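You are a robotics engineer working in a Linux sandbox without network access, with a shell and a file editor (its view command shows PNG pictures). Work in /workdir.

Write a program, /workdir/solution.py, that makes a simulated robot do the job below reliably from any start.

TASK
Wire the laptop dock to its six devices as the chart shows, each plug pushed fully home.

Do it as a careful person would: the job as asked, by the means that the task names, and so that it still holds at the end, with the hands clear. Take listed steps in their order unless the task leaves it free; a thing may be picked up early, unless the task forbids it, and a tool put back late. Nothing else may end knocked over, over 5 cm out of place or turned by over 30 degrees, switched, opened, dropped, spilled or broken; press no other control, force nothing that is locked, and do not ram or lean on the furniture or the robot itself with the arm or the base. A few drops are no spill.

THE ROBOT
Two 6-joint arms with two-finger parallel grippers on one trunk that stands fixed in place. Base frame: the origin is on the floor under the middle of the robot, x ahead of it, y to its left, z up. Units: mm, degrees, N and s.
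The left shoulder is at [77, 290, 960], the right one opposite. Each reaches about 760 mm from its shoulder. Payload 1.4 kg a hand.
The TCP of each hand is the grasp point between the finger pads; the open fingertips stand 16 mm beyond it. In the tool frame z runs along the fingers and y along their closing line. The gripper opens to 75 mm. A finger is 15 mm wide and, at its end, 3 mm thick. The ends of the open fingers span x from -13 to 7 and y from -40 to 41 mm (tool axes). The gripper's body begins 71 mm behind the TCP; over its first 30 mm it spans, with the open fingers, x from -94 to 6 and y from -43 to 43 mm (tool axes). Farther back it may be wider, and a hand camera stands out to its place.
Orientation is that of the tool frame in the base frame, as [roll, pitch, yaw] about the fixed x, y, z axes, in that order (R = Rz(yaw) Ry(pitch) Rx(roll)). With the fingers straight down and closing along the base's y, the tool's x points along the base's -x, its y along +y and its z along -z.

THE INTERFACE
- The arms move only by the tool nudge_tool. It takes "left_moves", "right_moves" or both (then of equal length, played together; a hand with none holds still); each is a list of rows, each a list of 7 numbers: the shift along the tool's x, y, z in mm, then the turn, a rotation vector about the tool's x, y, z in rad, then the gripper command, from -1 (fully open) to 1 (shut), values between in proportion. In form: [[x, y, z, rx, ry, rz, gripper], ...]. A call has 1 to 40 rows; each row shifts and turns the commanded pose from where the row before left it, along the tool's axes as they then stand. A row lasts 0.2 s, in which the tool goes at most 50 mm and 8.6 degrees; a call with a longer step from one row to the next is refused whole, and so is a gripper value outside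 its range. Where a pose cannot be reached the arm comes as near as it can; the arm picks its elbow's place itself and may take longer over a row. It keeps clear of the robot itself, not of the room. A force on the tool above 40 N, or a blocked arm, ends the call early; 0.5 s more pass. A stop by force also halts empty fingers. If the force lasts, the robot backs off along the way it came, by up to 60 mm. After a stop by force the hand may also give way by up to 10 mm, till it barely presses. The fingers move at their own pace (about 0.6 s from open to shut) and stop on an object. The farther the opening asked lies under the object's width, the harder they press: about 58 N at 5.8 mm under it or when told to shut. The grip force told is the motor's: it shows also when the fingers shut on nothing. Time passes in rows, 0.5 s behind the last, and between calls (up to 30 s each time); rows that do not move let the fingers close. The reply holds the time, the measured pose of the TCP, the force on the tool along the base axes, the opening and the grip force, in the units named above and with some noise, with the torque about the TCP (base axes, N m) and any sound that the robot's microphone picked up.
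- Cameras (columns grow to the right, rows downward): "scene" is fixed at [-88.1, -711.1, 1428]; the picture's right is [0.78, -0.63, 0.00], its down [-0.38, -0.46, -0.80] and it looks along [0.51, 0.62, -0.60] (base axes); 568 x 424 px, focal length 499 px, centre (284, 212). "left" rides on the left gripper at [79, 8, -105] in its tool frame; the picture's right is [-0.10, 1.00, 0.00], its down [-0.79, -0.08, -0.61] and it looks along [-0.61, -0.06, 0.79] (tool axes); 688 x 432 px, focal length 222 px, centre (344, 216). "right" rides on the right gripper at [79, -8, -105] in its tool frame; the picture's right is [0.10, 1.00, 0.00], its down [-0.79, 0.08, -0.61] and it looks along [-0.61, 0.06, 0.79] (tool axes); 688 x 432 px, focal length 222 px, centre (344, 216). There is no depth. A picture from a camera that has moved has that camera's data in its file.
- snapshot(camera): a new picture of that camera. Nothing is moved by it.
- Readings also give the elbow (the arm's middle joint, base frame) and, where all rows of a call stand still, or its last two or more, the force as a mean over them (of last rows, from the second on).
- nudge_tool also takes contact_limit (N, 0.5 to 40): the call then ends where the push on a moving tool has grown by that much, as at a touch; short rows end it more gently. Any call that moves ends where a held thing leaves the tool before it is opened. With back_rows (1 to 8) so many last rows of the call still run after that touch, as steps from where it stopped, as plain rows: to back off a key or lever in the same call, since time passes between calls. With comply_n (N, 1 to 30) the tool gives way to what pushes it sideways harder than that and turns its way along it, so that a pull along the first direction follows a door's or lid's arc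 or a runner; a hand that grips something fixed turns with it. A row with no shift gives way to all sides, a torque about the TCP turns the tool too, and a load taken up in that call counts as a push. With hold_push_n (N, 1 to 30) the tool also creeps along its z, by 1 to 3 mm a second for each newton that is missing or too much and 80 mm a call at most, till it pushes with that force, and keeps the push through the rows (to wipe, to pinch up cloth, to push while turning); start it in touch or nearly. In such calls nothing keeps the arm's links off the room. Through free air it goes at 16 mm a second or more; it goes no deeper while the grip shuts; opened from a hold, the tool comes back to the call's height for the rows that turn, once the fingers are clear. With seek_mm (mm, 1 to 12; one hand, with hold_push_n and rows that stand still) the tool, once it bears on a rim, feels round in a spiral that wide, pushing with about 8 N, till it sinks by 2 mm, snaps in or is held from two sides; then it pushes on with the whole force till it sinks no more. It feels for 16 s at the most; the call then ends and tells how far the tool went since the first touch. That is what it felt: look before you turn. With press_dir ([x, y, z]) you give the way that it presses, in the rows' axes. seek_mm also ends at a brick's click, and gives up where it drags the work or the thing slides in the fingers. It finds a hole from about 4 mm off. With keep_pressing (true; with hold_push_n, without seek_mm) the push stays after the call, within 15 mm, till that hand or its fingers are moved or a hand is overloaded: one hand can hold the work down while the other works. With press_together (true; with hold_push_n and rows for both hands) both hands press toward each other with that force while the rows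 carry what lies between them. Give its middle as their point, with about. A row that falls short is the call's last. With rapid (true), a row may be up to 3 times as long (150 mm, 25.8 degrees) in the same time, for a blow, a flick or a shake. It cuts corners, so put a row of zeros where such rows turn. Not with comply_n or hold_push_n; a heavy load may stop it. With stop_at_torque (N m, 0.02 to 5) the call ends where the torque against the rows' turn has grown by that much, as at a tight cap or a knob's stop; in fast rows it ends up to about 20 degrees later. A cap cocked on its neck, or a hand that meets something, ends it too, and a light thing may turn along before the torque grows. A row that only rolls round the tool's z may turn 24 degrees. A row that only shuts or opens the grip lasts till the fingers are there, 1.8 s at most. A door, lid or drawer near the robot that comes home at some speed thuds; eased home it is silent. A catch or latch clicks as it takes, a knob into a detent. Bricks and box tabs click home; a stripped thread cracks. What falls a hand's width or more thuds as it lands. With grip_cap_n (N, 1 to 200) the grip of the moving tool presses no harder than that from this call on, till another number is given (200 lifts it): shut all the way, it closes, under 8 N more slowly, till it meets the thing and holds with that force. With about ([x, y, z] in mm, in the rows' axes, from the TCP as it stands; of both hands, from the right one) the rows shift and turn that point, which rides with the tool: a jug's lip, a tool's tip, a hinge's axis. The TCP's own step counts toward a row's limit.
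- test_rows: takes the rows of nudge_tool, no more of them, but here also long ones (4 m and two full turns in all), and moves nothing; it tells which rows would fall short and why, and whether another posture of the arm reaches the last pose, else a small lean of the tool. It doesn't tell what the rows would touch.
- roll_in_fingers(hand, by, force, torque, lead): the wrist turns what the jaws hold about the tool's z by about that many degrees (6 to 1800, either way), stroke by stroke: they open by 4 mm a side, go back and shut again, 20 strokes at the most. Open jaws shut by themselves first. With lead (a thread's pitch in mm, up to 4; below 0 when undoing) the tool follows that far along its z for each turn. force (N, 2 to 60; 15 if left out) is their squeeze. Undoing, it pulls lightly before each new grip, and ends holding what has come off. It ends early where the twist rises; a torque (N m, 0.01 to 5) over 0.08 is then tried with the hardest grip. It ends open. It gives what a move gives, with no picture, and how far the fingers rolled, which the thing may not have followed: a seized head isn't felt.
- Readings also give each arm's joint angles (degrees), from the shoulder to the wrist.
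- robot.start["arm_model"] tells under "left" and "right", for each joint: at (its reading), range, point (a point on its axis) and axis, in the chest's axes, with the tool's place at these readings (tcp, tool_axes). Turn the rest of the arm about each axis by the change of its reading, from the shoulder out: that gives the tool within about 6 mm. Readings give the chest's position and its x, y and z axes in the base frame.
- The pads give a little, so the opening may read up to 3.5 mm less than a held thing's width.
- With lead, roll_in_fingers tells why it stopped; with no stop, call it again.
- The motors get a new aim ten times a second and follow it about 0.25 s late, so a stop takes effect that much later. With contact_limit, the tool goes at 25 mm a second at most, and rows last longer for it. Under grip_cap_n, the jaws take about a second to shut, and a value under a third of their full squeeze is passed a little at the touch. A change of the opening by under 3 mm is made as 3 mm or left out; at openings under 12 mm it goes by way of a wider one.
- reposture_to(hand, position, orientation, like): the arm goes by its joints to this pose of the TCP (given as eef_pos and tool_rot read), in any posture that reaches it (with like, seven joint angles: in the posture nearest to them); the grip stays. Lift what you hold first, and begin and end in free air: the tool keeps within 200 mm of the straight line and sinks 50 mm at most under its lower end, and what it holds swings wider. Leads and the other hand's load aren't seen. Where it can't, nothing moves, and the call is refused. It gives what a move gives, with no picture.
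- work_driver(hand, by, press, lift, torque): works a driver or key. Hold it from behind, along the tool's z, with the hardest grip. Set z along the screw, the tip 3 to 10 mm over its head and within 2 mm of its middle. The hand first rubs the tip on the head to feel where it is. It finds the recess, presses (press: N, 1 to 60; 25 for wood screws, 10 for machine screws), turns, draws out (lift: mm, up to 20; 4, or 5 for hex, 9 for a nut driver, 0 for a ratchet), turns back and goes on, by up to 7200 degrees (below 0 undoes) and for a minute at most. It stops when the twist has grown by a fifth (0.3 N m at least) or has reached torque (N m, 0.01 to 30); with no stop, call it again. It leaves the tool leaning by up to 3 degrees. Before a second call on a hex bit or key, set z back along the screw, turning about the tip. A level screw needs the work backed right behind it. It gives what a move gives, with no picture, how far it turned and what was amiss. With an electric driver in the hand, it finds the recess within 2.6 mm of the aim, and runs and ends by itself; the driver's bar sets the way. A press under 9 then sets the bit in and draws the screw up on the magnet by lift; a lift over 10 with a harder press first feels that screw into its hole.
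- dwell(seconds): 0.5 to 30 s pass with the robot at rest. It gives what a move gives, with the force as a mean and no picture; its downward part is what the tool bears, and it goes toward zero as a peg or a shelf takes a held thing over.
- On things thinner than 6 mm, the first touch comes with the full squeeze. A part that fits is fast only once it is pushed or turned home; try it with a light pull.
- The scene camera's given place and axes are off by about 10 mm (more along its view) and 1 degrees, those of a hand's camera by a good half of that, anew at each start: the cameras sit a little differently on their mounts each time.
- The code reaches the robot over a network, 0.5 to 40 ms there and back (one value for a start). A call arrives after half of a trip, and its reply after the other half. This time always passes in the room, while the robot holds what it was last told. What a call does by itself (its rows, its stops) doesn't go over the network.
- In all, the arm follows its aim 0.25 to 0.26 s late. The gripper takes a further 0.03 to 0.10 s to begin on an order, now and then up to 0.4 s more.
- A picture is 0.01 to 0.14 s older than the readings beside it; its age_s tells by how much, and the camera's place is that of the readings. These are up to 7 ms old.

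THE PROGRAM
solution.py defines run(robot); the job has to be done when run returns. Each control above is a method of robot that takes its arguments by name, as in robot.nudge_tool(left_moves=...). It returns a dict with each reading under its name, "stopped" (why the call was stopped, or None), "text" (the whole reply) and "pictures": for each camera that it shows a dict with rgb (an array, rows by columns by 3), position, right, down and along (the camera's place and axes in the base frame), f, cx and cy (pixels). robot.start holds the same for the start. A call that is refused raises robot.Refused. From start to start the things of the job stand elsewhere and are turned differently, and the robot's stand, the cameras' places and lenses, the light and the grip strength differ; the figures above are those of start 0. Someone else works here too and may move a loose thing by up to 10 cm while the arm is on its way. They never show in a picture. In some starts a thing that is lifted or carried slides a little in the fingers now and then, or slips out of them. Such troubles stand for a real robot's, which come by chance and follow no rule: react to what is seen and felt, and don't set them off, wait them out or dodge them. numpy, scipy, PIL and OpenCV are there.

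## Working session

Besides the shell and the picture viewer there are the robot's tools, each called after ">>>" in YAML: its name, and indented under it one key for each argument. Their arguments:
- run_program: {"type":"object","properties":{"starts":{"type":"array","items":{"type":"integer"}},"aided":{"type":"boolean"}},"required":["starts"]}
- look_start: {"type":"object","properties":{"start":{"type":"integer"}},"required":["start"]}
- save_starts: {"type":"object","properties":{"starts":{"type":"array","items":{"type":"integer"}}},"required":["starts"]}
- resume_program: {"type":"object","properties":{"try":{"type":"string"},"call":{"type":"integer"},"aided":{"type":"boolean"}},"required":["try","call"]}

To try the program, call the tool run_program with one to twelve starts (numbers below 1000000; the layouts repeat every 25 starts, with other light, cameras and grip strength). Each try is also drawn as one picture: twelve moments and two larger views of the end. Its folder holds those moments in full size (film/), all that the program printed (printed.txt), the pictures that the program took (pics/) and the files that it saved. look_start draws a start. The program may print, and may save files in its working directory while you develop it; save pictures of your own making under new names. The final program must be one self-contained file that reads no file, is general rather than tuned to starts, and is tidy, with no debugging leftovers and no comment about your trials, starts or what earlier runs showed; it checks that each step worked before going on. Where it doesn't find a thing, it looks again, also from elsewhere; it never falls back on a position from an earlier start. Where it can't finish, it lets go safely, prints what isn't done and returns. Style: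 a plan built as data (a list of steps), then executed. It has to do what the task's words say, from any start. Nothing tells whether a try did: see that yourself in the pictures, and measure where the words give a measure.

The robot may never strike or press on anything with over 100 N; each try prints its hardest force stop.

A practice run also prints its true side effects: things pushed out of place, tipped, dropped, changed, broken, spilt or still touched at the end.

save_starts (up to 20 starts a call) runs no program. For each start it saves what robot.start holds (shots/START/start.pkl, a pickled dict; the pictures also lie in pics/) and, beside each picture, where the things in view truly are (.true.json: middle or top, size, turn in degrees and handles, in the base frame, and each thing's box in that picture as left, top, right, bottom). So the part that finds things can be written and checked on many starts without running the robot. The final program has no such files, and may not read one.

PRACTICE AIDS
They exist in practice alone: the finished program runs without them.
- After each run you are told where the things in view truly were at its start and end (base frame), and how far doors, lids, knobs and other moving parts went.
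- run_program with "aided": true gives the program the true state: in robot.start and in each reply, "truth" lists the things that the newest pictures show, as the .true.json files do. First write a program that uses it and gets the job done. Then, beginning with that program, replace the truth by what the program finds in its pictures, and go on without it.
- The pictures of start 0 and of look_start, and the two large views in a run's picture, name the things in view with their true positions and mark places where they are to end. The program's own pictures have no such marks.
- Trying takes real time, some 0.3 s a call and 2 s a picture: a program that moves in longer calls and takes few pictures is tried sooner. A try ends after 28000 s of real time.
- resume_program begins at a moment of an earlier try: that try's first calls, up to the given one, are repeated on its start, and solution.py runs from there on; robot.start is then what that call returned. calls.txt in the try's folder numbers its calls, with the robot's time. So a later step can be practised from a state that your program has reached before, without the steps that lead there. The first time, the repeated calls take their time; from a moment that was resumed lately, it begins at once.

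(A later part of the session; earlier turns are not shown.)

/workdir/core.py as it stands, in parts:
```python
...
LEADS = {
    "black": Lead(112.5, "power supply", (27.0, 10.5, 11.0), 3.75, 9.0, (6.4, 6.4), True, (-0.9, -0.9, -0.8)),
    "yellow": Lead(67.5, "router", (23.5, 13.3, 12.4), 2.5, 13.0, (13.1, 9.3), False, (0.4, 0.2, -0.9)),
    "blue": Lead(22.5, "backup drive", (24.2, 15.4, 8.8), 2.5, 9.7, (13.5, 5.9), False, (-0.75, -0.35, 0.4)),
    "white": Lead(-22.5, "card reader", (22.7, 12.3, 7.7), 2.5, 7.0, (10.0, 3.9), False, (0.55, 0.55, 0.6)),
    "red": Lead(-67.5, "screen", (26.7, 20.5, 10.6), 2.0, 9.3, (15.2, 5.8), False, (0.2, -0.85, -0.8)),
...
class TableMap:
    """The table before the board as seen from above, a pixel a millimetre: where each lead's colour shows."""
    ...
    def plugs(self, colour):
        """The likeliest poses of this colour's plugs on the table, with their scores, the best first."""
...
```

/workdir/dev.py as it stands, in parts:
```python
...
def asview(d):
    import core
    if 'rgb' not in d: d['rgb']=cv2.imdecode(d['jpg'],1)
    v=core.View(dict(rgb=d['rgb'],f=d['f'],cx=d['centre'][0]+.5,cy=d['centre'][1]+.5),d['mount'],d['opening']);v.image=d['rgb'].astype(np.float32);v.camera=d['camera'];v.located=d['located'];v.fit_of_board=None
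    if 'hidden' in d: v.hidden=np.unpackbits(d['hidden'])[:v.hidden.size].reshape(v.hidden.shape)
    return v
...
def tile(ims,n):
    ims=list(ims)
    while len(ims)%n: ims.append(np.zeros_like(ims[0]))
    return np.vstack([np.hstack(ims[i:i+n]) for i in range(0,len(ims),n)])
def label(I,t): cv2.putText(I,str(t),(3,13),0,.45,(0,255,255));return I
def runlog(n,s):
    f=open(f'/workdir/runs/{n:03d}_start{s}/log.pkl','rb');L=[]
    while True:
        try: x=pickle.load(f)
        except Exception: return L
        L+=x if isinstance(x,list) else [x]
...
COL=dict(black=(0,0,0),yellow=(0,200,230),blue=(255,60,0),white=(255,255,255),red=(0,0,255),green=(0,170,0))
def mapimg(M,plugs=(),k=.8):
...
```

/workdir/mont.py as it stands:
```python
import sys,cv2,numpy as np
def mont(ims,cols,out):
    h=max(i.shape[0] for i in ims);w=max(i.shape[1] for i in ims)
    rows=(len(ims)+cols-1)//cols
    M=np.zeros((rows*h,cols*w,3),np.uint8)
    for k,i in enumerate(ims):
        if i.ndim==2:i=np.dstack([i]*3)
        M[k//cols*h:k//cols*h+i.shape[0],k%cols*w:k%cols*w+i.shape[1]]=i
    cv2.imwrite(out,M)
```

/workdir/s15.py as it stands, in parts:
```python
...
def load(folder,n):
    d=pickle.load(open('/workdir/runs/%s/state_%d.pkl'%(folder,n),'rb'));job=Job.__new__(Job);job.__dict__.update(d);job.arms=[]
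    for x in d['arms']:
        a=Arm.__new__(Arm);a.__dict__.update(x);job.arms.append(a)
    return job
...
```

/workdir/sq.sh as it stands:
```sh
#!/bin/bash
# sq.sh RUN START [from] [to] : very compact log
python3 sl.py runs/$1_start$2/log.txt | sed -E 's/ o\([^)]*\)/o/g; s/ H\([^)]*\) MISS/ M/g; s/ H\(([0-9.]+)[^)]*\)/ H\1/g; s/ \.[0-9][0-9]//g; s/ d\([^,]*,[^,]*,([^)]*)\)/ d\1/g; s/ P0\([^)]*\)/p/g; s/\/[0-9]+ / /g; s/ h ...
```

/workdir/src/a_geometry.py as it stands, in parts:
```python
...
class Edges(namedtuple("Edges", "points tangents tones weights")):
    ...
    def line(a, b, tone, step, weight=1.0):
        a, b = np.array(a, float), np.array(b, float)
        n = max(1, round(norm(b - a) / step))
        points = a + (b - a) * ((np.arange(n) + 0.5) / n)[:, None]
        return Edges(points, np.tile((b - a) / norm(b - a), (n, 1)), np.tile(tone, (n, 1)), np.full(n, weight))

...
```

```bash
cd /workdir; ./sq.sh 021 9 1 60 400; cat u2.py; cat u3.py; cat s15.py; cat e14.py
```

```text
 S4
PLAN yellow>router red>screen green>dock white>dock black>dock yellow>dock red>dock blue>dock blue>backup drive white>card reader green>speaker black>power supply
[25 34s] yellow router: S1 <after black>dock>
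[27 39s] black dock: S1 @(-195,-53,-92) L d2.4 s-0.90 H0.54oooooo P13(-2.5) P22(-1.1) !snap P29(3.6) G(0.59 -0.2)
[54 82s] yellow router: S1 @(-109,-31,92) N ASIDE(-70,17,30) d1.4 s-0.10 S1 @(-71,20,50) L d0.3 s-0.40 H0.90oooo P13(-8.4) !snap P22(-3.6) G(0.86 -0.)
[93 145s] red screen: S1 @(-195,35,-100) N ASIDE(-80,23,-45) d1.6 s-0.40 S1 @(-80,19,-54) R d1.4 s-0.40 H0.78oooo P13(-8.)p Mo P13(-6.4)p P22(-5.7) !B P29(-4.9) !B P33(-4.6) !B P36(-4.4) <stuck the red plug slides off the screen's socket>
[148 236s] red screen: S8 <after green>dock>
[165 254s] green dock: S1 @(-8,-62,62) N <rake [3.4 1.2 1.1] [-1.7  0.3  1. ]> S1 @(-55,-61,70) R d0.4 s-0.90 H0.17 H0.67ooooo P13(-0.2)p Moooooo <stuck something keeps the green plug off its socket>
[208 334s] green dock: S4 <after white>dock>
[217 345s] white dock: S1 @(-192,-2,152) R d2.6 s-1.10 H1.00oo !snap,  P13(1.5) G(0.98 -0.6)
[238 380s] green dock: S1 @(-53,-170,-18) R d0.4 s-1.20 H0.00 H0.00oooo P13(-12.5)p H0.00 Mooo P13(-11.4)p H0.00 Moooo P13(-8.1)p P22(-5.6) !B P29(-6.2) !B P33(-5.8) !B P36(-5.7) !B P36(-5.2) G(0.59 -4.1) <stuck the green plug didn't snap into the dock>
[287 451s] green dock: G(0.54 -4.1) P22(-2.4) !snapB P29(1.1) G(0.57 -1.7)
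[301 467s] red screen: S1 @(-98,-287,-26) R d1. s-0.70 H1.00oo P13(-3.9)p !snap,  P22(0.8) G(0.80 0.5)
[323 497s] yellow dock: S1 S8 <after red>dock>
[342 516s] red dock: S1 @(-102,30,94) R <stuck the red plug isn't where it was>
[347 527s] red dock: S4 <stuck a red plug isn't in sight>
[356 540s] red dock: S8 @(-104,28,92) R <stuck the red plug isn't where it was>
[378 568s] yellow dock: S1 @(-88,-39,-86) L d4.4 d3.6 d3.9 <stuck the fingers didn't close on the yellow plug alone>
[404 610s] yellow dock: S4 @(-87,-41,-80) L <drag (-90.3 38.3 0.0 | r0.0 p0.0 y-100.0) [15.5 58.  -0. ] [1.4 0.6 0.6] 0.00> S1 @(-85,-40,-76) L d4.1 d0.5 s-0.10 H0.82oooooo P13(-11.1) P22(-9.6) P29(-9.2) P33(-9.3) P36(-9.1) P36(-8.9) G(0.64 -5.1) <stuck the yellow plug didn't snap into the dock>
[463 715s] yellow dock: G(0.60 -5.2) P22(-3.4) !snap,  P29(2.4) G(0.74 0.1)
[476 734s] blue dock: S1 S8 <stuck a blue plug isn't in sight>
[496 756s] blue dock: S4 @(-101,93,-110) L <drag (-90.1 136.2 0.0 | r0.0 p0.0 y-110.0) [20.5 56.4 -0. ] [0.1 0.7 0.4] 1.30> S1 @(-84,151,-114) L d-0.1 s-0.50 H1.00oooooo P13(-6.9)p !snap,  P22(-2.2) G(0.91 0.1)
[543 839s] blue backup drive: S1 @(-113,167,-110) L <stuck the blue plug isn't where it was>
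[551 852s] blue backup drive: S8 @(-39,336,72) L d-0. s-0.50 H1.00oooo P13(-8.1) P22(-6.) !snap,  P29(-2.5) G(0.81 -0.2)
[593 913s] white card reader: S1 <after black>power supply>
[596 919s] black power supply: S1 S4 @(-196,285,90) N ASIDE(-150,309,60) d1.1 <stuck the black plug isn't where it was>
[617 951s] black power supply: S8 @(-12,124,20) N <drag (-71.5 106.3 0.0 | r0.0 p0.0 y30.0) [-52.  30.  -0.] [ 1.7 -0.  -0.1] 1.30> S1 S4 @(-202,285,90) N ASIDE(-150,309,60) d1.2 <stuck the black plug isn't where it was>
[665 1024s] black power supply: S8 @(-11,122,4) N <drag (-87.4 110.7 0.0 | r0.0 p0.0 y24.0) [-56.   21.5  -0. ] [ 3.3 -0.8  0.2] 1.30> S1 S4 @(-202,285,86) N ASIDE(-150,309,60) d1.2 <stuck the black plug isn't where it was>
[713 1098s] white card reader: S1 S8 @(-32,-7,98) N <rake [-7.1  0.7  0.4] [-4.7 -0.5  7.7]> S1 @(-60,-9,106) R d5.6 d6.3 !pop,  d1.7 s-1.10 H0.89oooooo P13(-5.3)p !snap,  P22(-1.2) G(0.91 0.3) G(0.92 -0.) G(0.88 0.4) G(0.65 -1.5) G(0.19 -20.1) G(0.94 0.1) G(0.66 -0.4) G(0.47 0.1) G(0.76 -0.1) G(0.93 -0.7) S4
PLAN white>dock red>dock green>speaker black>power supply
[811 1238s] white dock: S1 @(-4,-20,-20) R d-0.3 s-1.10 H1.00o P13(-7.9)p !snap,  P22(-3.5) G(0.91 0.2)
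[832 1268s] red dock: S1 @(-122,34,106) R d2. s-0.70 H0.96oooo P13(-6.4)p !snap,  P22(-2.4) G(1.00 -0.5)
[856 1306s] green speaker: S1 @(-60,-423,-76) R d1.7 s-1.20 H1.00o P13(-8.5)p Moo P13(-3.9) !snap,  P22(0.2) G(0.84 0.)
[881 1344s] black power supply: S1 @(-213,287,104) N ASIDE(-150,311,60) d1.4 <stuck the black plug isn't where it was>
[892 1362s] black power supply: S8 @(-11,121,2) N <drag (-93.1 112.0 0.0 | r0.0 p0.0 y22.0) [-55.2  23.4  -0. ] [ 2.8 -3.3  0.6] 2.00> S1 S4 @(-208,286,84) N ASIDE(-150,310,60) d0.8 s-0.60 S1 @(-157,319,70) L d0.8 s-0.90 H0.83ooo P13(-3.9)p P22(-2.9) !snapB P29(0.2) G(0.87 0.3)
[973 1480s] end
from dev import *
from core import *
import sys
# first survey maps of runs
run=int(sys.argv[1]);ims=[]
for st in sys.argv[2:]:
    st,n=(map(int,st.split(':')) if ':' in st else (int(st),None))
    L=[d for d in runlog(run,st) if d['tag']=='survey'];n=n or L[0]['n']
    M=TableMap([asview(d) for d in L if d['n']==n])
    ims.append(label(mapimg(M,[(c,p,'%.2f'%s) for c in LEADS for s,p in M.plugs(c)[:3] if s>0.55],1),'%d:%d'%(st,n)))
cv2.imwrite('v/a.png',np.vstack(ims))
from dev import *
from core import *
import sys
# whole hand pictures: run start n1,n2.. (first logged picture at or after n); centre part, half size
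L=runlog(int(sys.argv[1]),int(sys.argv[2]));ims=[]
k=float(sys.argv[4]) if len(sys.argv)>4 else .6
for n in map(int,sys.argv[3].split(',')):
    d=next(d for d in L if d['n']>=n);v=asview(d)
    ims.append(label(cv2.resize(whole(v),None,fx=k,fy=k,interpolation=cv2.INTER_AREA),'%d %s %s'%(d['n'],d['tag'],d['side'])))
cv2.imwrite('v/a.png',tile(ims,3 if k<.7 else 2))
from dev import *
from core import *
def load(folder,n):
    d=pickle.load(open('/workdir/runs/%s/state_%d.pkl'%(folder,n),'rb'));job=Job.__new__(Job);job.__dict__.update(d);job.arms=[]
    for x in d['arms']:
        a=Arm.__new__(Arm);a.__dict__.update(x);job.arms.append(a)
    return job
if __name__=='__main__':
    J=load('017_start2',418);A=J.arms[0];print(A.limits.T)
    P=placed((-67.4,343.4,4.4),77.5);g=hand((-22.2,0,-4.4),0,30);S=socket_pose('blue','backup drive')
    raised=shifted(P,(0,0,50))@pose(at=(-10,0,0))
    for T in (P,raised,shifted(S,(-65,0,25))): print(A.posture(T@g),A.solve(T@g,A.posture(T@g)))
    A.q=A.solve(P@g,A.posture(P@g));print(np.array(A.route([raised@g,shifted(S,(-65,0,25))@g],22)))
    J=load('017_start2',541)
    for c,e in (('blue','dock'),('white','dock'),('yellow','dock')):
        w=J.ways_in(c,e)[0];T=shifted(socket_pose(c,e)@w.grip,(-5,0,45));print(w.arm.side,w.arm.posture(T),w.arm.solve(T,w.arm.posture(T)))
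def experiment(robot):
    job = restore('019_start1', 327); arm = job.arms[1]
    def rep(t): note(t, 'aim-q', (arm.aim - arm.q).round(2), 'tool', show(arm.tool))
    arm.bias[:] = 0
    rep('start')
    arm.play([arm.aim + SHAKE * s * (-1) ** i for i, s in enumerate(np.linspace(1.9, .7, 7))] + [arm.aim]); rep('settled')
    def repost(q):
        T = arm.forward(q)[0]
        r = robot.reposture_to(hand=arm.side, position=[float(x) for x in T[:3, 3]], orientation=[float(x) for x in Rotation.from_matrix(T[:3, :3]).as_euler('xyz', degrees=True)], like=[float(x) for x in np.insert(q, 2, 0)])
        note([l for l in r['text'].split('\n') if not l.startswith(('left', 'chest'))]); arm.read(r); arm.aim = q.copy()
    repost(arm.q.copy()); rep('repost')
    arm.play([arm.aim + SHAKE * s * (-1) ** i for i, s in enumerate(np.linspace(1.9, .7, 7))] + [arm.aim]); rep('settled')
    for y in (-300, -50, -400):
        arm.move(hand((-100, y, 60), 0, 30), speed=40); rep('moved')
        arm.play([arm.aim + SHAKE * s * (-1) ** i for i, s in enumerate(np.linspace(1.9, .7, 7))] + [arm.aim]); rep('settled')
    g = hand((-150, -100, 120), 60, 30); repost(arm.solve(g, arm.posture(g))); rep('repost far')
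    arm.play([arm.aim + SHAKE * s * (-1) ** i for i, s in enumerate(np.linspace(1.9, .7, 7))] + [arm.aim]); rep('settled')
```

```bash
cd /workdir; python3 u2.py "021" 7 7:407 9 9:786 2>&1 | tail -3; cat dev.py | head -80
```

```text
    tints, self.unseen = total / weights[..., None], np.float32(weights < 1e-6)
                                 ~~~~~~~^^^^^^^^^^^
TypeError: 'float' object is not subscriptable
import pickle, numpy as np, cv2, glob, json
from mont import mont
from scipy.spatial.transform import Rotation as Rot
np.set_printoptions(precision=2, suppress=True, linewidth=200)
def zoom(i,k): return cv2.resize(np.ascontiguousarray(i),None,fx=k,fy=k,interpolation=cv2.INTER_CUBIC)
def loadlog(n):
    return pickle.load(open(glob.glob(f'/workdir/runs/{n:03d}_*/log.pkl')[0],'rb'))
def plot(series,W=600,H=300,title='',eq=False):
    I=np.full((H,W,3),255,np.uint8);xs=np.concatenate([np.asarray(s[0],float) for s in series]);ys=np.concatenate([np.asarray(s[1],float) for s in series])
    x0,x1,y0,y1=xs.min(),xs.max()+1e-9,ys.min(),ys.max()+1e-9
    f=lambda x,y:(int(40+(x-x0)/(x1-x0)*(W-50)),int(H-20-(y-y0)/(y1-y0)*(H-40)))
    for t in np.linspace(0,1,5):
        y=y0+t*(y1-y0);cv2.line(I,f(x0,y),f(x1,y),(230,)*3);cv2.putText(I,'%.2f'%y,(0,f(x0,y)[1]),0,.35,(0,0,0));x=x0+t*(x1-x0);cv2.putText(I,'%.2f'%x,(f(x,y0)[0]-15,H-4),0,.35,(0,0,0))
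    if y0<0<y1: cv2.line(I,f(x0,0),f(x1,0),(150,)*3)
    cols=[(200,0,0),(0,0,220),(0,150,0),(0,150,200),(150,0,150),(0,0,0)]
    for k,s in enumerate(series):
        P=[f(a,b) for a,b in zip(s[0],s[1])]
        for p in P: cv2.circle(I,p,2,cols[k%6],-1)
        if len(s)<3: cv2.polylines(I,[np.array(P)],False,cols[k%6])
    cv2.putText(I,title,(50,14),0,.5,(0,0,0));return I

def asview(d):
    import core
    if 'rgb' not in d: d['rgb']=cv2.imdecode(d['jpg'],1)
    v=core.View(dict(rgb=d['rgb'],f=d['f'],cx=d['centre'][0]+.5,cy=d['centre'][1]+.5),d['mount'],d['opening']);v.image=d['rgb'].astype(np.float32);v.camera=d['camera'];v.located=d['located'];v.fit_of_board=None
    if 'hidden' in d: v.hidden=np.unpackbits(d['hidden'])[:v.hidden.size].reshape(v.hidden.shape)
    return v
def crop(v,centre3,items=(),R=45,k=4):
    import core
    Ti=np.linalg.inv(v.camera);u=np.rint(v.pixels(core.carry(Ti,centre3))).astype(int)
    I=cv2.copyMakeBorder(np.clip(v.image[...,::-1]*1.3,0,255).astype(np.uint8),400,400,400,400,0)
    I=zoom(I[400+u[1]-R:400+u[1]+R,400+u[0]-R:400+u[0]+R],k)
    for X,c in items:
        for p in (v.pixels(core.carry(Ti,X))-(u-R)+.5)*k-.5:
            if 0<=p[0]<I.shape[1]-1 and 0<=p[1]<I.shape[0]-1: I[int(p[1]+.5),int(p[0]+.5)]=c
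    return I[::-1,::-1].copy()
def tile(ims,n):
    ims=list(ims)
    while len(ims)%n: ims.append(np.zeros_like(ims[0]))
    return np.vstack([np.hstack(ims[i:i+n]) for i in range(0,len(ims),n)])
def label(I,t): cv2.putText(I,str(t),(3,13),0,.45,(0,255,255));return I
def runlog(n,s):
    f=open(f'/workdir/runs/{n:03d}_start{s}/log.pkl','rb');L=[]
    while True:
        try: x=pickle.load(f)
        except Exception: return L
        L+=x if isinstance(x,list) else [x]
def whole(v,items=(),k=1):
    import core
    I=zoom(np.clip(v.image[...,::-1]*1.2,0,255).astype(np.uint8),k)
    for X,c in items:
        X=core.carry(np.linalg.inv(v.camera),X);X=X[X[:,2]>20]
        for u in (v.pixels(X)+.5)*k-.5:
            if 0<=u[0]<I.shape[1]-1 and 0<=u[1]<I.shape[0]-1: I[int(u[1]+.5),int(u[0]+.5)]=c
    return I[::-1,::-1].copy()
COL=dict(black=(0,0,0),yellow=(0,200,230),blue=(255,60,0),white=(255,255,255),red=(0,0,255),green=(0,170,0))
def mapimg(M,plugs=(),k=.8):
    import core
    I=np.full(M.shows['red'].shape+(3,),140.)
    for c,F in M.shows.items(): I=I*(1-F[...,None])+F[...,None]*COL[c]
    I=np.ascontiguousarray(I[:,::-1]).astype(np.uint8)
    for c,P,t in plugs:
        L,W,H=core.LEADS[c].body;X=core.carry(P,[(0,W/2,0),(-L,W/2,0),(-L,-W/2,0),(0,-W/2,0),(12,0,0)]);u=np.c_[M.YS[-1]-X[:,1],-X[:,0]]
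        cv2.polylines(I,[np.rint(u*4).astype(np.int32)],True,(255,0,255),1,cv2.LINE_AA,2);cv2.putText(I,t,(int(u[1,0]),int(u[1,1]+24)),0,.45,COL[c])
    return cv2.resize(I,None,fx=k,fy=k,interpolation=cv2.INTER_AREA)
```

```bash
cd /workdir; cat > u2.py <<'E'
from dev import *
from core import *
import sys
# survey maps of runs: RUN st[:n] ... (first many-view survey at or after n)
run=int(sys.argv[1]);ims=[]
for st in sys.argv[2:]:
    st,n=(map(int,st.split(':')) if ':' in st else (int(st),0))
    L=[d for d in runlog(run,st) if d['tag']=='survey'];ns=[d['n'] for d in L];n=next(k for k in ns if k>=n and ns.count(k)>1)
    M=TableMap([asview(d) for d in L if d['n']==n])
    ims.append(label(mapimg(M,[(c,p,'%.2f'%s) for c in LEADS for s,p in M.plugs(c)[:3] if s>0.55],1),'%d:%d'%(st,n)))
cv2.imwrite('v/a.png',np.vstack(ims))
E
python3 u2.py 21 7 7:400 9 9:340 2
```

```text
(no output)
```

View /workdir/v/a.png

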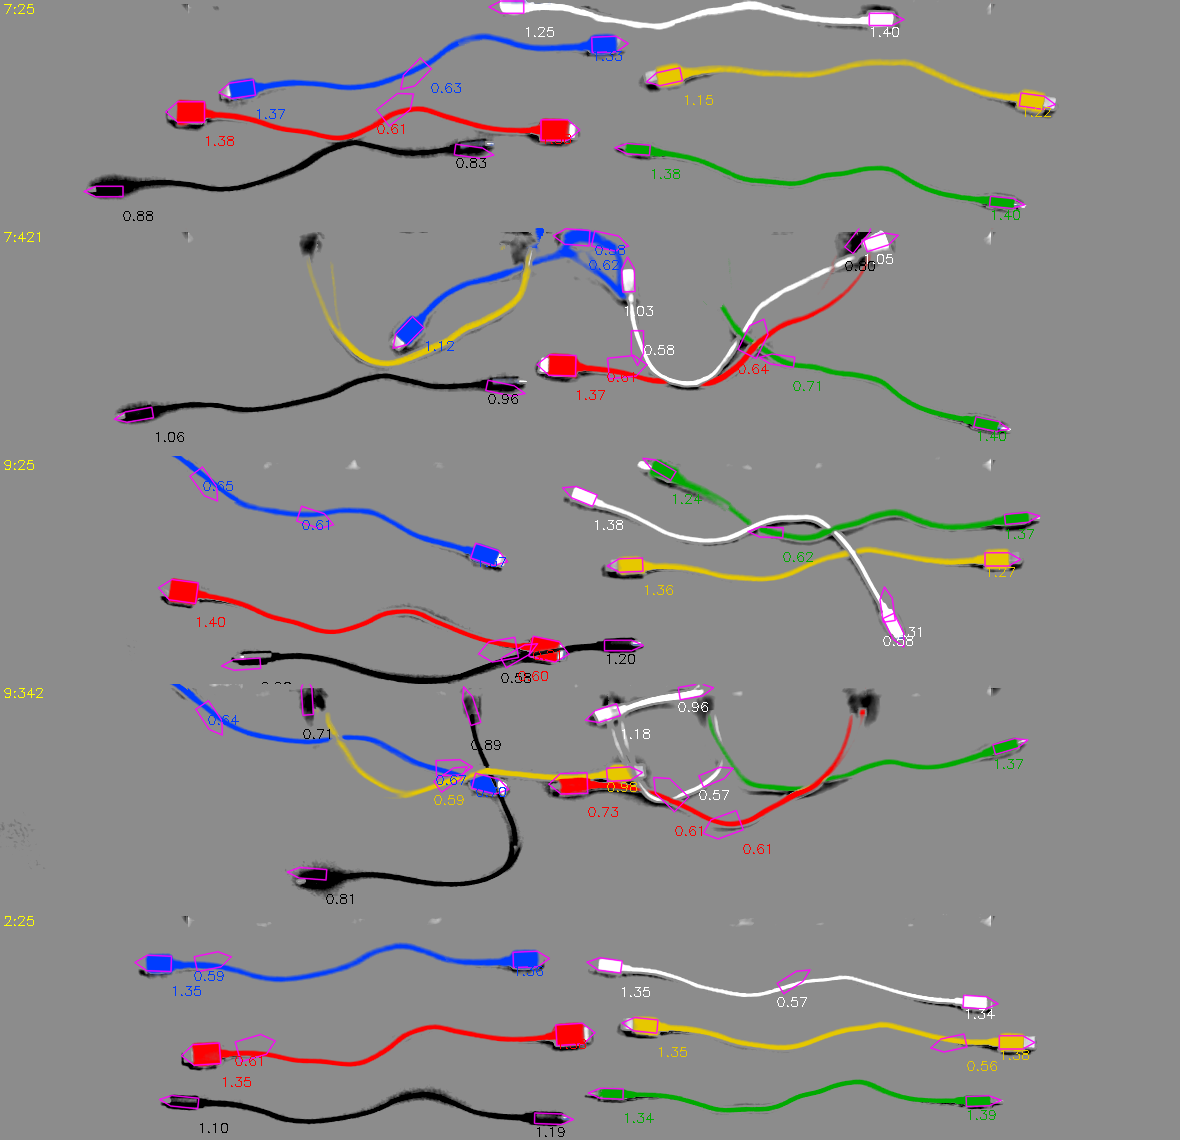

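```bash
cd /workdir; ls shots | tr '\n' ' '; ls shots/3 shots/3/pics; python3 - <<'E'
import json,glob
f=sorted(glob.glob('shots/3/pics/*scene*.true.json'))[0]
d=json.load(open(f));T=d['things'] if isinstance(d,dict) else d
for t in T: print({k:v for k,v in t.items() if k!='box'})
E
```

```text
0 1 10 11 12 13 14 15 16 17 18 19 2 20 21 22 23 24 3 4 5 6 7 8 9 shots/3:
pics
start.pkl

shots/3/pics:
000_left.json
000_left.png
000_left.true.json
000_right.json
000_right.png
000_right.true.json
000_scene.json
000_scene.png
000_scene.true.json
{'name': 'black lead', 'centre': [431.0, 98.0, 744.0], 'corners': [[381.0, -54.0, 745.0], [468.0, 256.0, 745.0], [468.0, 256.0, 745.0], [381.0, -54.0, 745.0]], 'top_z': 746.0}
{'name': 'black plug', 'centre': [473.0, 281.0, 745.0], 'size': [11.0, 11.0, 36.0], 'yaw': -11.0, 'tilt': 90, 'foot_top_z': [740.0, 751.0]}
{'name': 'black plug', 'centre': [372.0, -78.0, 745.0], 'size': [11.0, 11.0, 36.0], 'yaw': 159.0, 'tilt': 90, 'foot_top_z': [740.0, 751.0]}
{'name': 'yellow lead', 'centre': [462.0, -441.0, 746.0], 'corners': [[479.0, -602.0, 746.0], [479.0, -602.0, 746.0], [446.0, -280.0, 747.0], [446.0, -280.0, 747.0]], 'top_z': 751.0}
{'name': 'yellow plug', 'centre': [444.0, -255.0, 746.0], 'size': [14.0, 12.0, 37.0], 'yaw': 5.0, 'tilt': 88, 'foot_top_z': [740.0, 753.0]}
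{'name': 'yellow plug', 'centre': [480.0, -627.0, 746.0], 'size': [14.0, 12.0, 37.0], 'yaw': -177.0, 'tilt': 90, 'foot_top_z': [740.0, 752.0]}
{'name': 'blue lead', 'centre': [509.0, -11.0, 743.0], 'corners': [[534.0, -172.0, 744.0], [534.0, -172.0, 744.0], [483.0, 150.0, 744.0], [483.0, 150.0, 744.0]], 'top_z': 744.0}
{'name': 'blue plug', 'centre': [480.0, 174.0, 744.0], 'size': [16.0, 9.0, 34.0], 'yaw': 9.0, 'tilt': 90, 'foot_top_z': [740.0, 749.0]}
{'name': 'blue plug', 'centre': [538.0, -196.0, 744.0], 'size': [16.0, 9.0, 34.0], 'yaw': -171.0, 'tilt': 90, 'foot_top_z': [740.0, 749.0]}
{'name': 'white lead', 'centre': [460.0, -382.0, 744.0], 'corners': [[450.0, -544.0, 744.0], [450.0, -544.0, 744.0], [460.0, -219.0, 744.0], [460.0, -219.0, 744.0]], 'top_z': 749.0}
{'name': 'white plug', 'centre': [460.0, -197.0, 744.0], 'size': [12.0, 8.0, 30.0], 'yaw': 0.0, 'tilt': 90, 'foot_top_z': [740.0, 748.0]}
{'name': 'white plug', 'centre': [447.0, -565.0, 744.0], 'size': [12.0, 8.0, 30.0], 'yaw': 174.0, 'tilt': 90, 'foot_top_z': [740.0, 748.0]}
{'name': 'red lead', 'centre': [409.0, 48.0, 743.0], 'corners': [[413.0, -113.0, 745.0], [413.0, -113.0, 745.0], [405.0, 208.0, 745.0], [405.0, 208.0, 745.0]], 'top_z': 745.0}
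{'name': 'red plug', 'centre': [405.0, 233.0, 745.0], 'size': [21.0, 11.0, 36.0], 'yaw': 1.0, 'tilt': 90, 'foot_top_z': [740.0, 751.0]}
{'name': 'red plug', 'centre': [413.0, -138.0, 745.0], 'size': [21.0, 11.0, 36.0], 'yaw': -179.0, 'tilt': 90, 'foot_top_z': [740.0, 751.0]}
{'name': 'green lead', 'centre': [469.0, -491.0, 747.0], 'corners': [[431.0, -649.0, 745.0], [509.0, -334.0, 747.0], [509.0, -334.0, 747.0], [431.0, -649.0, 745.0]], 'top_z': 752.0}
```

```bash
cd /workdir; python3 - <<'E'
import json,glob,numpy as np,cv2
from dev import COL,tile,label
ims=[]
for s in range(25):
    T={}
    for f in glob.glob(f'shots/{s}/pics/*.true.json'):
        d=json.load(open(f));d=d['things'] if isinstance(d,dict) else d
        for t in d: T[(t['name'],tuple(t.get('centre',t.get('top',[0]))))]=t
    T=list(T.values())
    if s==3: print([(t['name'],t.get('centre'),t.get('yaw')) for t in T if 'plug' not in t['name'] and 'lead' not in t['name']])
    dk=[t for t in T if t['name'].endswith('dock')][0]
    a=np.radians(dk['yaw']);c=np.array(dk['centre'][:2])
    a=(a+np.pi/4)%(np.pi/2)-np.pi/4
    R=np.array([[np.cos(a),np.sin(a)],[-np.sin(a),np.cos(a)]])
    B=lambda p:R@(np.array(p[:2])-c)+(57,0)
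    k=.34;I=np.full((112,400,3),140,np.uint8)
    P=lambda p:(int(200-k*B(p)[1]),int(22-k*B(p)[0]))
    cv2.line(I,(200-137,22),(337,22),(0,60,90),2)
    for y in (-112,112): cv2.line(I,(int(200-k*y),18),(int(200-k*y),26),(0,60,90),1)
    for col in COL:
        pl=[t for t in T if t['name']==col+' plug']
        for t in pl:
            cv2.circle(I,P(t['centre']),4,COL[col],-1)
        if len(pl)==2: cv2.line(I,P(pl[0]['centre']),P(pl[1]['centre']),COL[col],1)
    I[-1]=0;I[:,-1]=0
    ims.append(label(I,s))
cv2.imwrite('v/a.png',tile(ims,3))
E
```

```text
Traceback (most recent call last):
  File "<stdin>", line 11, in <module>
IndexError: list index out of range
```

View /workdir/v/a.png

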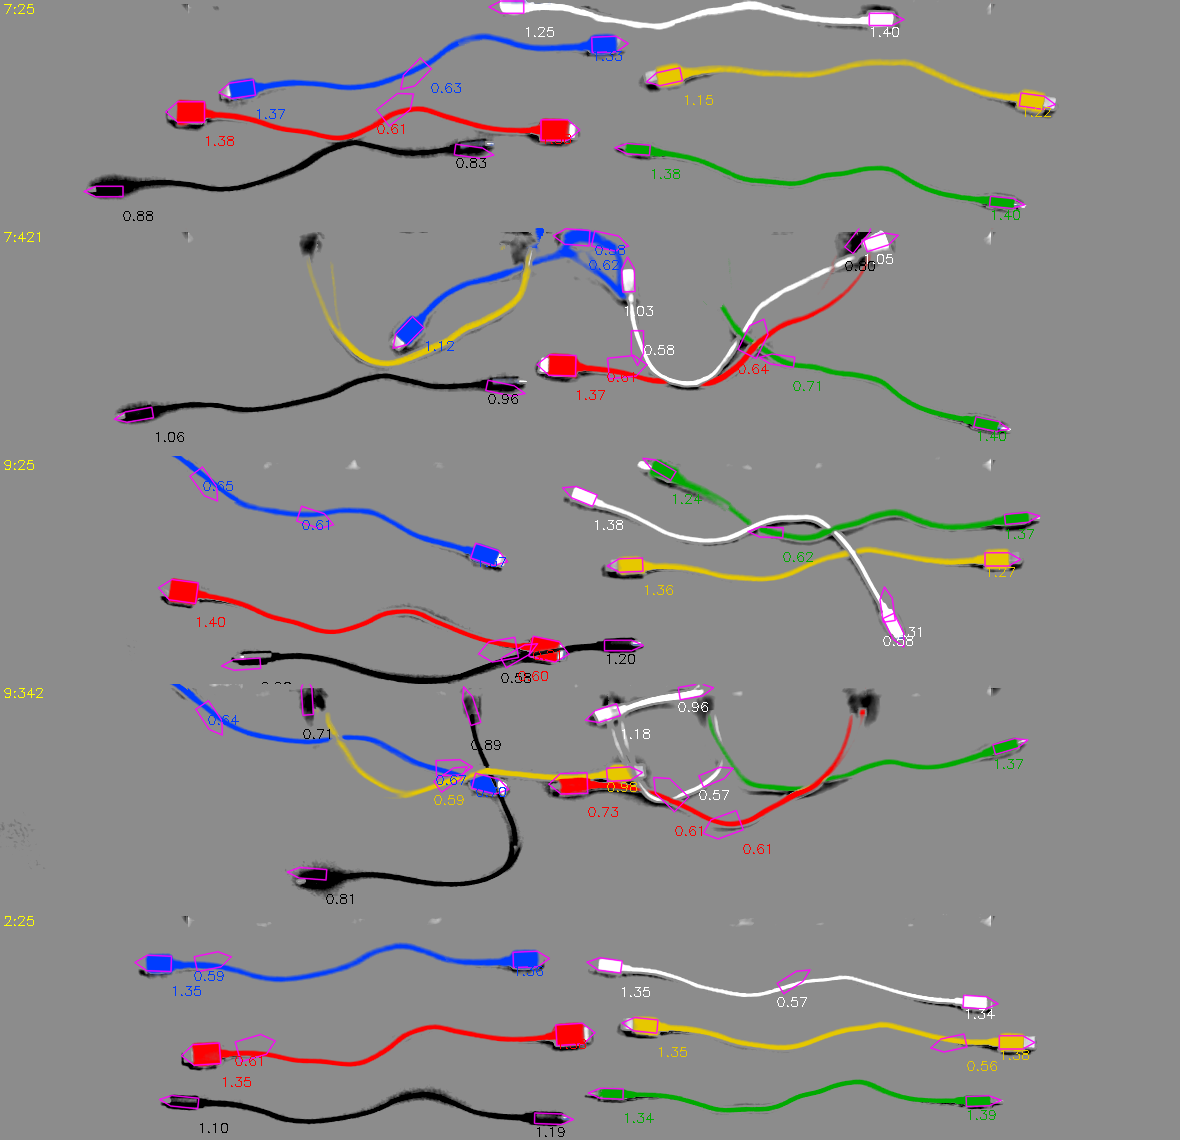

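```bash
cd /workdir; python3 - <<'E'
import json,glob
for s in (0,3):
  for f in sorted(glob.glob(f'shots/{s}/pics/*.true.json')):
    d=json.load(open(f));print(f,[k for k in d] if isinstance(d,dict) else '');d=d['things'] if isinstance(d,dict) else d
    print(sorted({t['name'] for t in d}))
E
cat board.py | head -30; ls runs | cut -c1-3 | uniq -c | tr '\n' ' '
```

```text
shots/0/pics/000_left.true.json ['time_s', 'things']
['black lead', 'black plug', 'blue lead', 'blue plug', 'green lead', 'red lead', 'red plug', 'white lead', 'white plug', 'yellow lead', 'yellow plug']
shots/0/pics/000_right.true.json ['time_s', 'things']
['black lead', 'black plug', 'blue lead', 'blue plug', 'green lead', 'red lead', 'red plug', 'white lead', 'white plug', 'yellow lead', 'yellow plug']
shots/0/pics/000_scene.true.json ['time_s', 'things']
['black lead', 'black plug', 'blue lead', 'blue plug', 'green lead', 'red lead', 'red plug', 'white lead', 'white plug', 'yellow lead', 'yellow plug']
shots/3/pics/000_left.true.json ['time_s', 'things']
['black lead', 'black plug', 'blue lead', 'blue plug', 'green lead', 'red lead', 'red plug', 'white lead', 'white plug', 'yellow lead', 'yellow plug']
shots/3/pics/000_right.true.json ['time_s', 'things']
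['black lead', 'black plug', 'blue lead', 'blue plug', 'green lead', 'red lead', 'red plug', 'white lead', 'white plug', 'yellow lead', 'yellow plug']
shots/3/pics/000_scene.true.json ['time_s', 'things']
['black lead', 'black plug', 'blue lead', 'blue plug', 'green lead', 'red lead', 'red plug', 'white lead', 'white plug', 'yellow lead', 'yellow plug']
import numpy as np, cv2
from scipy.spatial.transform import Rotation as Rot
# board frame: x into the devices, y left, z up; origin on the table under the middle of the dock's front
P0=dict(base_l=409,base_r=-409,base_x=-1.,base_h=15,base_d=130,
 y0=365,w0=60,d0=105,h0=48, y1=279,w1=80,d1=90,h1=47, y2=190,w2=78,d2=110,h2=47, y3=0,w3=276,d3=110,h3=47,
 y4=-189,w4=70,d4=65,h4=47, y5=-276,w5=80,d5=85,h5=47, y6=-363,w6=72,d6=90,h6=47,
 pitch=46,zs=26.5,bw=27,bz0=16.5,bz1=36.5,bx=-.3,
 hw0=6.5,hh0=6.5,hw1=13,hh1=10,hw2=14,hh2=6,hw3=10,hh3=4,hw4=16,hh4=6,hw5=4.5,hh5=4.5)
for i in range(7): P0['s%d'%i]=0.
def edges(P):
    E=[]  # name, a, b, visibility normals
    def add(n,a,b,N): E.append((n,np.array(a,float),np.array(b,float),np.array(N,float)))
    F,U=[-1,0,0],[0,0,1]
    add('base_bot',[P['base_x'],P['base_l'],0],[P['base_x'],P['base_r'],0],F)
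    add('base_l',[P['base_x'],P['base_l'],0],[P['base_x'],P['base_l'],P['base_h']],F)
    add('base_r',[P['base_x'],P['base_r'],0],[P['base_x'],P['base_r'],P['base_h']],F)
    add('base_lt',[P['base_x'],P['base_l'],P['base_h']],[30,P['base_l'],P['base_h']],U)
    add('base_rt',[P['base_x'],P['base_r'],P['base_h']],[30,P['base_r'],P['base_h']],U)
    for i in range(7):
        y,w,d,h=[P[k+str(i)] for k in 'ywdh'];l,r=y+w/2,y-w/2;b=P['base_h']
        add('bot%d'%i,[P['base_x'],l-2,b],[P['base_x'],r+2,b],F)
        add('top%d'%i,[0,l-2,h],[0,r+2,h],F)
        add('lv%d'%i,[0,l,b+2],[0,l,h-2],F);add('rv%d'%i,[0,r,b+2],[0,r,h-2],F)
        add('lt%d'%i,[3,l,h],[d-3,l,h],U);add('rt%d'%i,[3,r,h],[d-3,r,h],U);add('back%d'%i,[d,l-2,h],[d,r+2,h],U)
    S=[(P['y%d'%i]+P['s%d'%i],k) for k,i in enumerate((0,1,2,4,5,6))]+[((2.5-k)*P['pitch']+P['s3'],k) for k in range(6)]
    for n,(y,k) in enumerate(S):
        x=P['bx'];w=P['bw']/2;z0,z1=P['bz0'],P['bz1'];z=P['zs']
        if n!=1:
            add('bez_l%d'%n,[x,y+w,z0+1],[x,y+w,z1-1],F);add('bez_r%d'%n,[x,y-w,z0+1],[x,y-w,z1-1],F)
            add('bez_b%d'%n,[x,y+w-1,z0],[x,y-w+1,z0],F);add('bez_t%d'%n,[x,y+w-1,z1],[x,y-w+1,z1],F)
      1 003       1 004       1 005       1 006       1 007       1 008       1 009      12 010       1 011       1 012       1 013       1 014       1 015       1 016       1 017       4 018      12 019       1 020      12 021 
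```

```bash
cd /workdir; python3 - <<'E'
import json,glob,numpy as np,cv2
from dev import COL,tile,label
ims=[]
for s in range(25):
    T={}
    for f in glob.glob(f'shots/{s}/pics/*.true.json'):
        for t in json.load(open(f))['things']: T[(t['name'],tuple(t.get('centre')))]=t
    T=list(T.values())
    k=.33;I=np.full((100,400,3),140,np.uint8)
    P=lambda p:(int(170-k*p[1]),int(5-k*(p[0]-590)))
    for t in T:
        col=t['name'].split()[0]
        if 'plug' in t['name']: cv2.circle(I,P(t['centre']),4,COL[col],-1)
        else:
            C=np.array(t['corners']);i=np.argmax(np.linalg.norm(C-C[0],axis=1));cv2.line(I,P(C[0]),P(C[i]),COL[col],1,cv2.LINE_AA)
    I[-1]=0;I[:,-1]=0
    ims.append(label(I,s))
cv2.imwrite('v/a.png',tile(ims,3))
E
```

```text
(no output)
```

View /workdir/v/a.png

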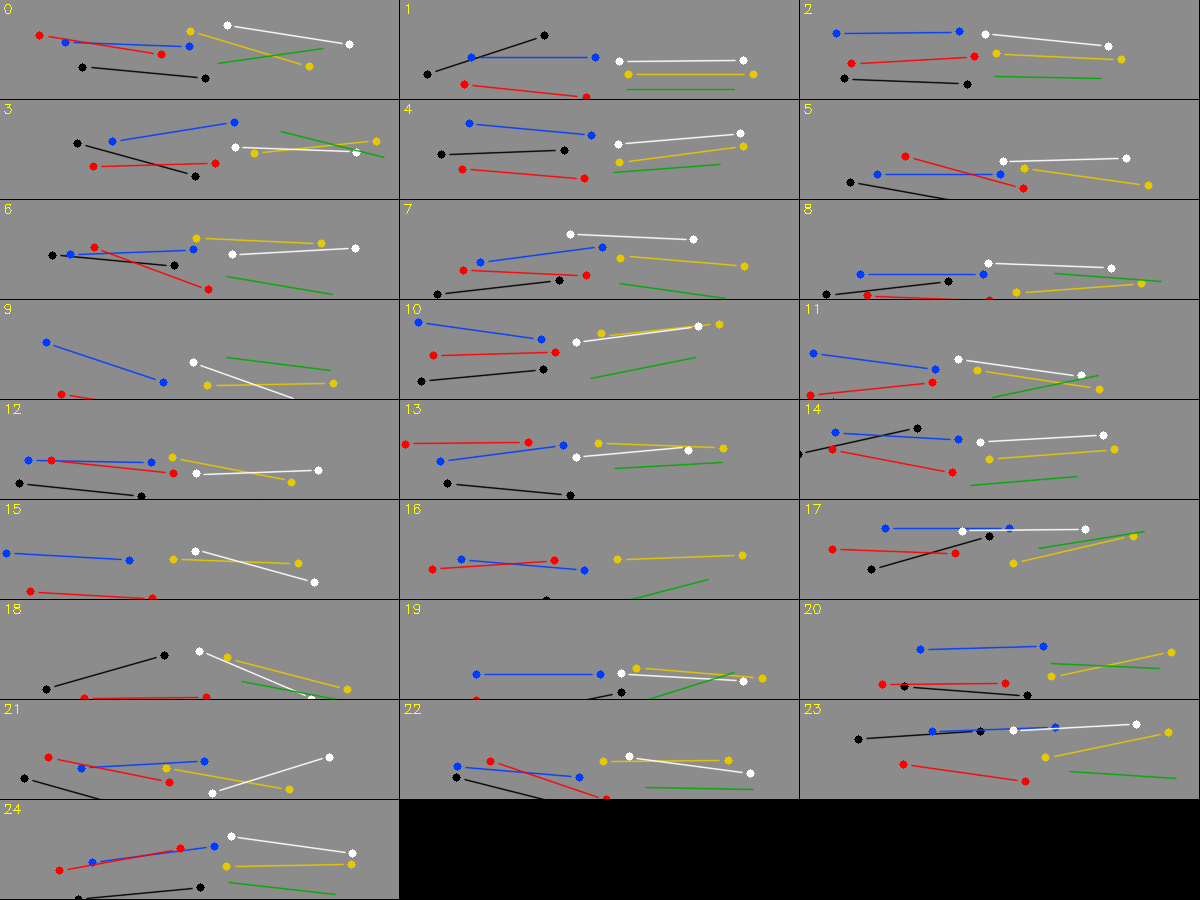

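```bash
cd /workdir; python3 - <<'E'
import cv2,numpy as np
ims=[cv2.resize(cv2.imread(f'shots/{s}/pics/000_scene.png')[40:380],None,fx=1.05,fy=1.05) for s in (16,18,23,17)]
cv2.imwrite('v/a.png',np.vstack([np.hstack(ims[:2]),np.hstack(ims[2:])]))
E
```

```text
(no output)
```

View /workdir/v/a.png

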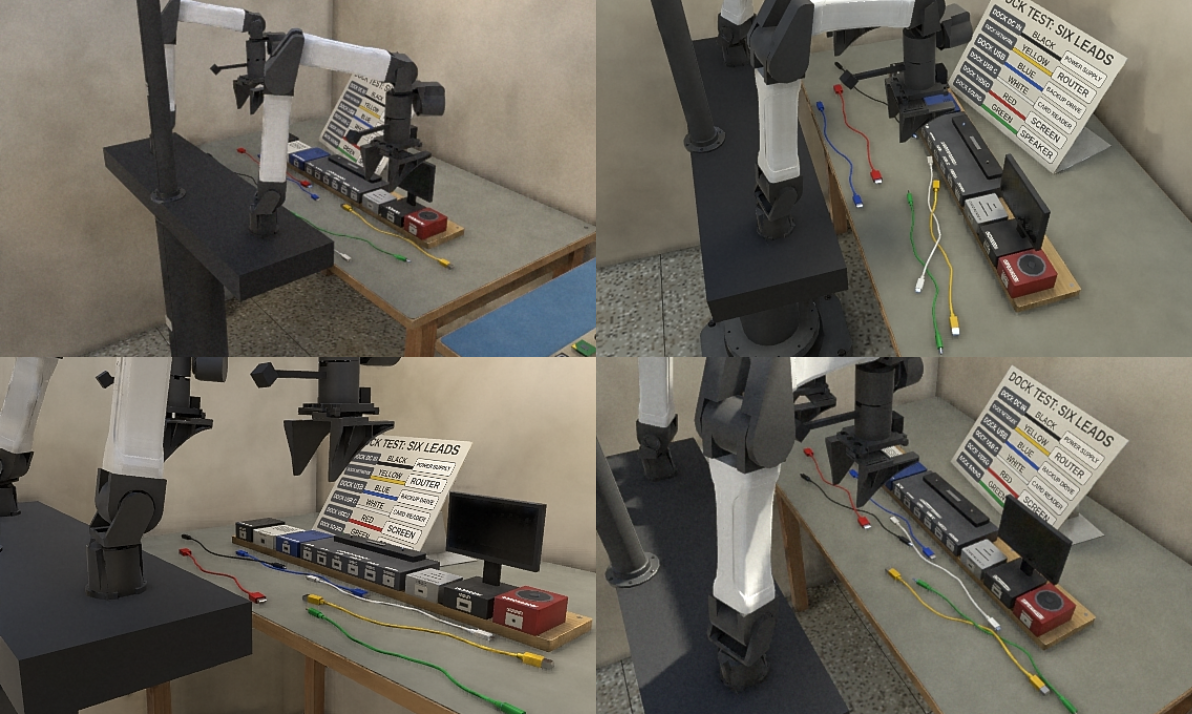

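```bash
cd /workdir; grep -n -E "drag|rake" runs/021_start{7,9,2}/log.txt | cut -c1-150; ls runs/021_start7/pics | sed -n '95,125p' | tr '\n' ' '; sed -n '300,314p' runs/021_start7/calls.txt | cut -c1-100
```

```text
runs/021_start7/log.txt:147:[216 332s] rake [ 2.9 -2.2  3.3] [-0.3 -1.   4.7]
runs/021_start7/log.txt:153:[228 355s] rake [ 3.1 -2.1  1.2] [ 2.2 -2.9  0.6]
runs/021_start7/log.txt:201:[312 487s] drag (-53.1 -25.3 0.0 | r0.0 p0.0 y92.0) [-36.9 -47.3  -0. ] [-0.7 -5.8  1.6] 0.00
runs/021_start7/log.txt:480:[695 1228s] drag (-57.7 -222.0 0.0 | r0.0 p0.0 y-66.0) [-59.7   6.3  -0. ] [-1.4 -1.1 -0.2] 2.10
runs/021_start7/log.txt:484:[705 1246s] rake [ 0.4  0.7 -0.6] [-2.6 -0.4  4.2]
runs/021_start9/log.txt:105:[174 271s] rake [3.4 1.2 1.1] [-1.7  0.3  1. ]
runs/021_start9/log.txt:271:[421 639s] drag (-90.3 38.3 0.0 | r0.0 p0.0 y-100.0) [15.5 58.  -0. ] [1.4 0.6 0.6] 0.00
runs/021_start9/log.txt:321:[512 785s] drag (-90.1 136.2 0.0 | r0.0 p0.0 y-110.0) [20.5 56.4 -0. ] [0.1 0.7 0.4] 1.30
runs/021_start9/log.txt:398:[642 987s] drag (-71.5 106.3 0.0 | r0.0 p0.0 y30.0) [-52.  30.  -0.] [ 1.7 -0.  -0.1] 1.30
runs/021_start9/log.txt:416:[690 1062s] drag (-87.4 110.7 0.0 | r0.0 p0.0 y24.0) [-56.   21.5  -0. ] [ 3.3 -0.8  0.2] 1.30
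runs/021_start9/log.txt:433:[739 1134s] rake [-7.1  0.7  0.4] [-4.7 -0.5  7.7]
runs/021_start9/log.txt:558:[917 1396s] drag (-93.1 112.0 0.0 | r0.0 p0.0 y22.0) [-55.2  23.4  -0. ] [ 2.8 -3.3  0.6] 2.00
runs/021_start2/log.txt:193:[273 427s] drag (-46.3 142.7 0.0 | r0.0 p0.0 y-108.0) [-58.5  13.5  -0. ] [ 1.  -1.  -0.4] 1.90
220_right.json 220_right.png 222_right.json 222_right.png 227_right.json 227_right.png 229_right.json 229_right.png 236_right.json 236_right.png 244_right.json 244_right.png 248_left.json 248_left.png 250_left.json 250_left.png 252_left.json 252_left.png 259_left.json 259_left.png 261_left.json 261_left.png 265_left.json 265_left.png 272_left.json 272_left.png 275_right.json 275_right.png 279_right.json 279_right.png 286_right.json 300 467.7 s nudge_tool
301 467.7 s snapshot
302 469.1 s nudge_tool
303 470.8 s nudge_tool
304 470.8 s snapshot
305 474.2 s nudge_tool
306 478.1 s nudge_tool
307 478.2 s snapshot
308 480.5 s nudge_tool
309 482.6 s nudge_tool
310 484.9 s nudge_tool
311 486.5 s nudge_tool
312 487.4 s nudge_tool
313 490.5 s nudge_tool
314 491.5 s nudge_tool
```

```bash
cd /workdir; cat > u8.py <<'E'
from dev import *
import sys,os
# raw pictures of a run: RUN "start:n,n start:n" k  (pics are numbered otherwise than calls: matched by time)
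run=int(sys.argv[1]);k=float(sys.argv[3]) if len(sys.argv)>3 else .58;ims=[]
for part in sys.argv[2].split():
    st,ns=part.split(':');D=f'runs/{run:03d}_start{st}/'
    calls=[l.split() for l in open(D+'calls.txt') if l[0].isdigit()];snaps=[int(c[0]) for c in calls if c[-1]=='snapshot']
    F=[f for f in sorted(glob.glob(D+'pics/*.png'),key=lambda f:int(os.path.basename(f).split('_')[0])) if not os.path.basename(f).startswith('000')]
    for n in map(int,ns.split(',')):
        i=next(i for i,s in enumerate(snaps) if s>=n);I=cv2.imread(F[i])[::-1,::-1]
        if k>.9: I=I[60:340,150:550]
        ims.append(label(cv2.resize(I,None,fx=k,fy=k,interpolation=cv2.INTER_AREA),'%s:%d %s'%(st,snaps[i],os.path.basename(F[i])[-9:-4])))
cv2.imwrite('v/a.png',tile(ims,3))
E
python3 u8.py 21 "7:236,304,307,316,340,409 9:410,416,424" 1
```

```text
(no output)
```

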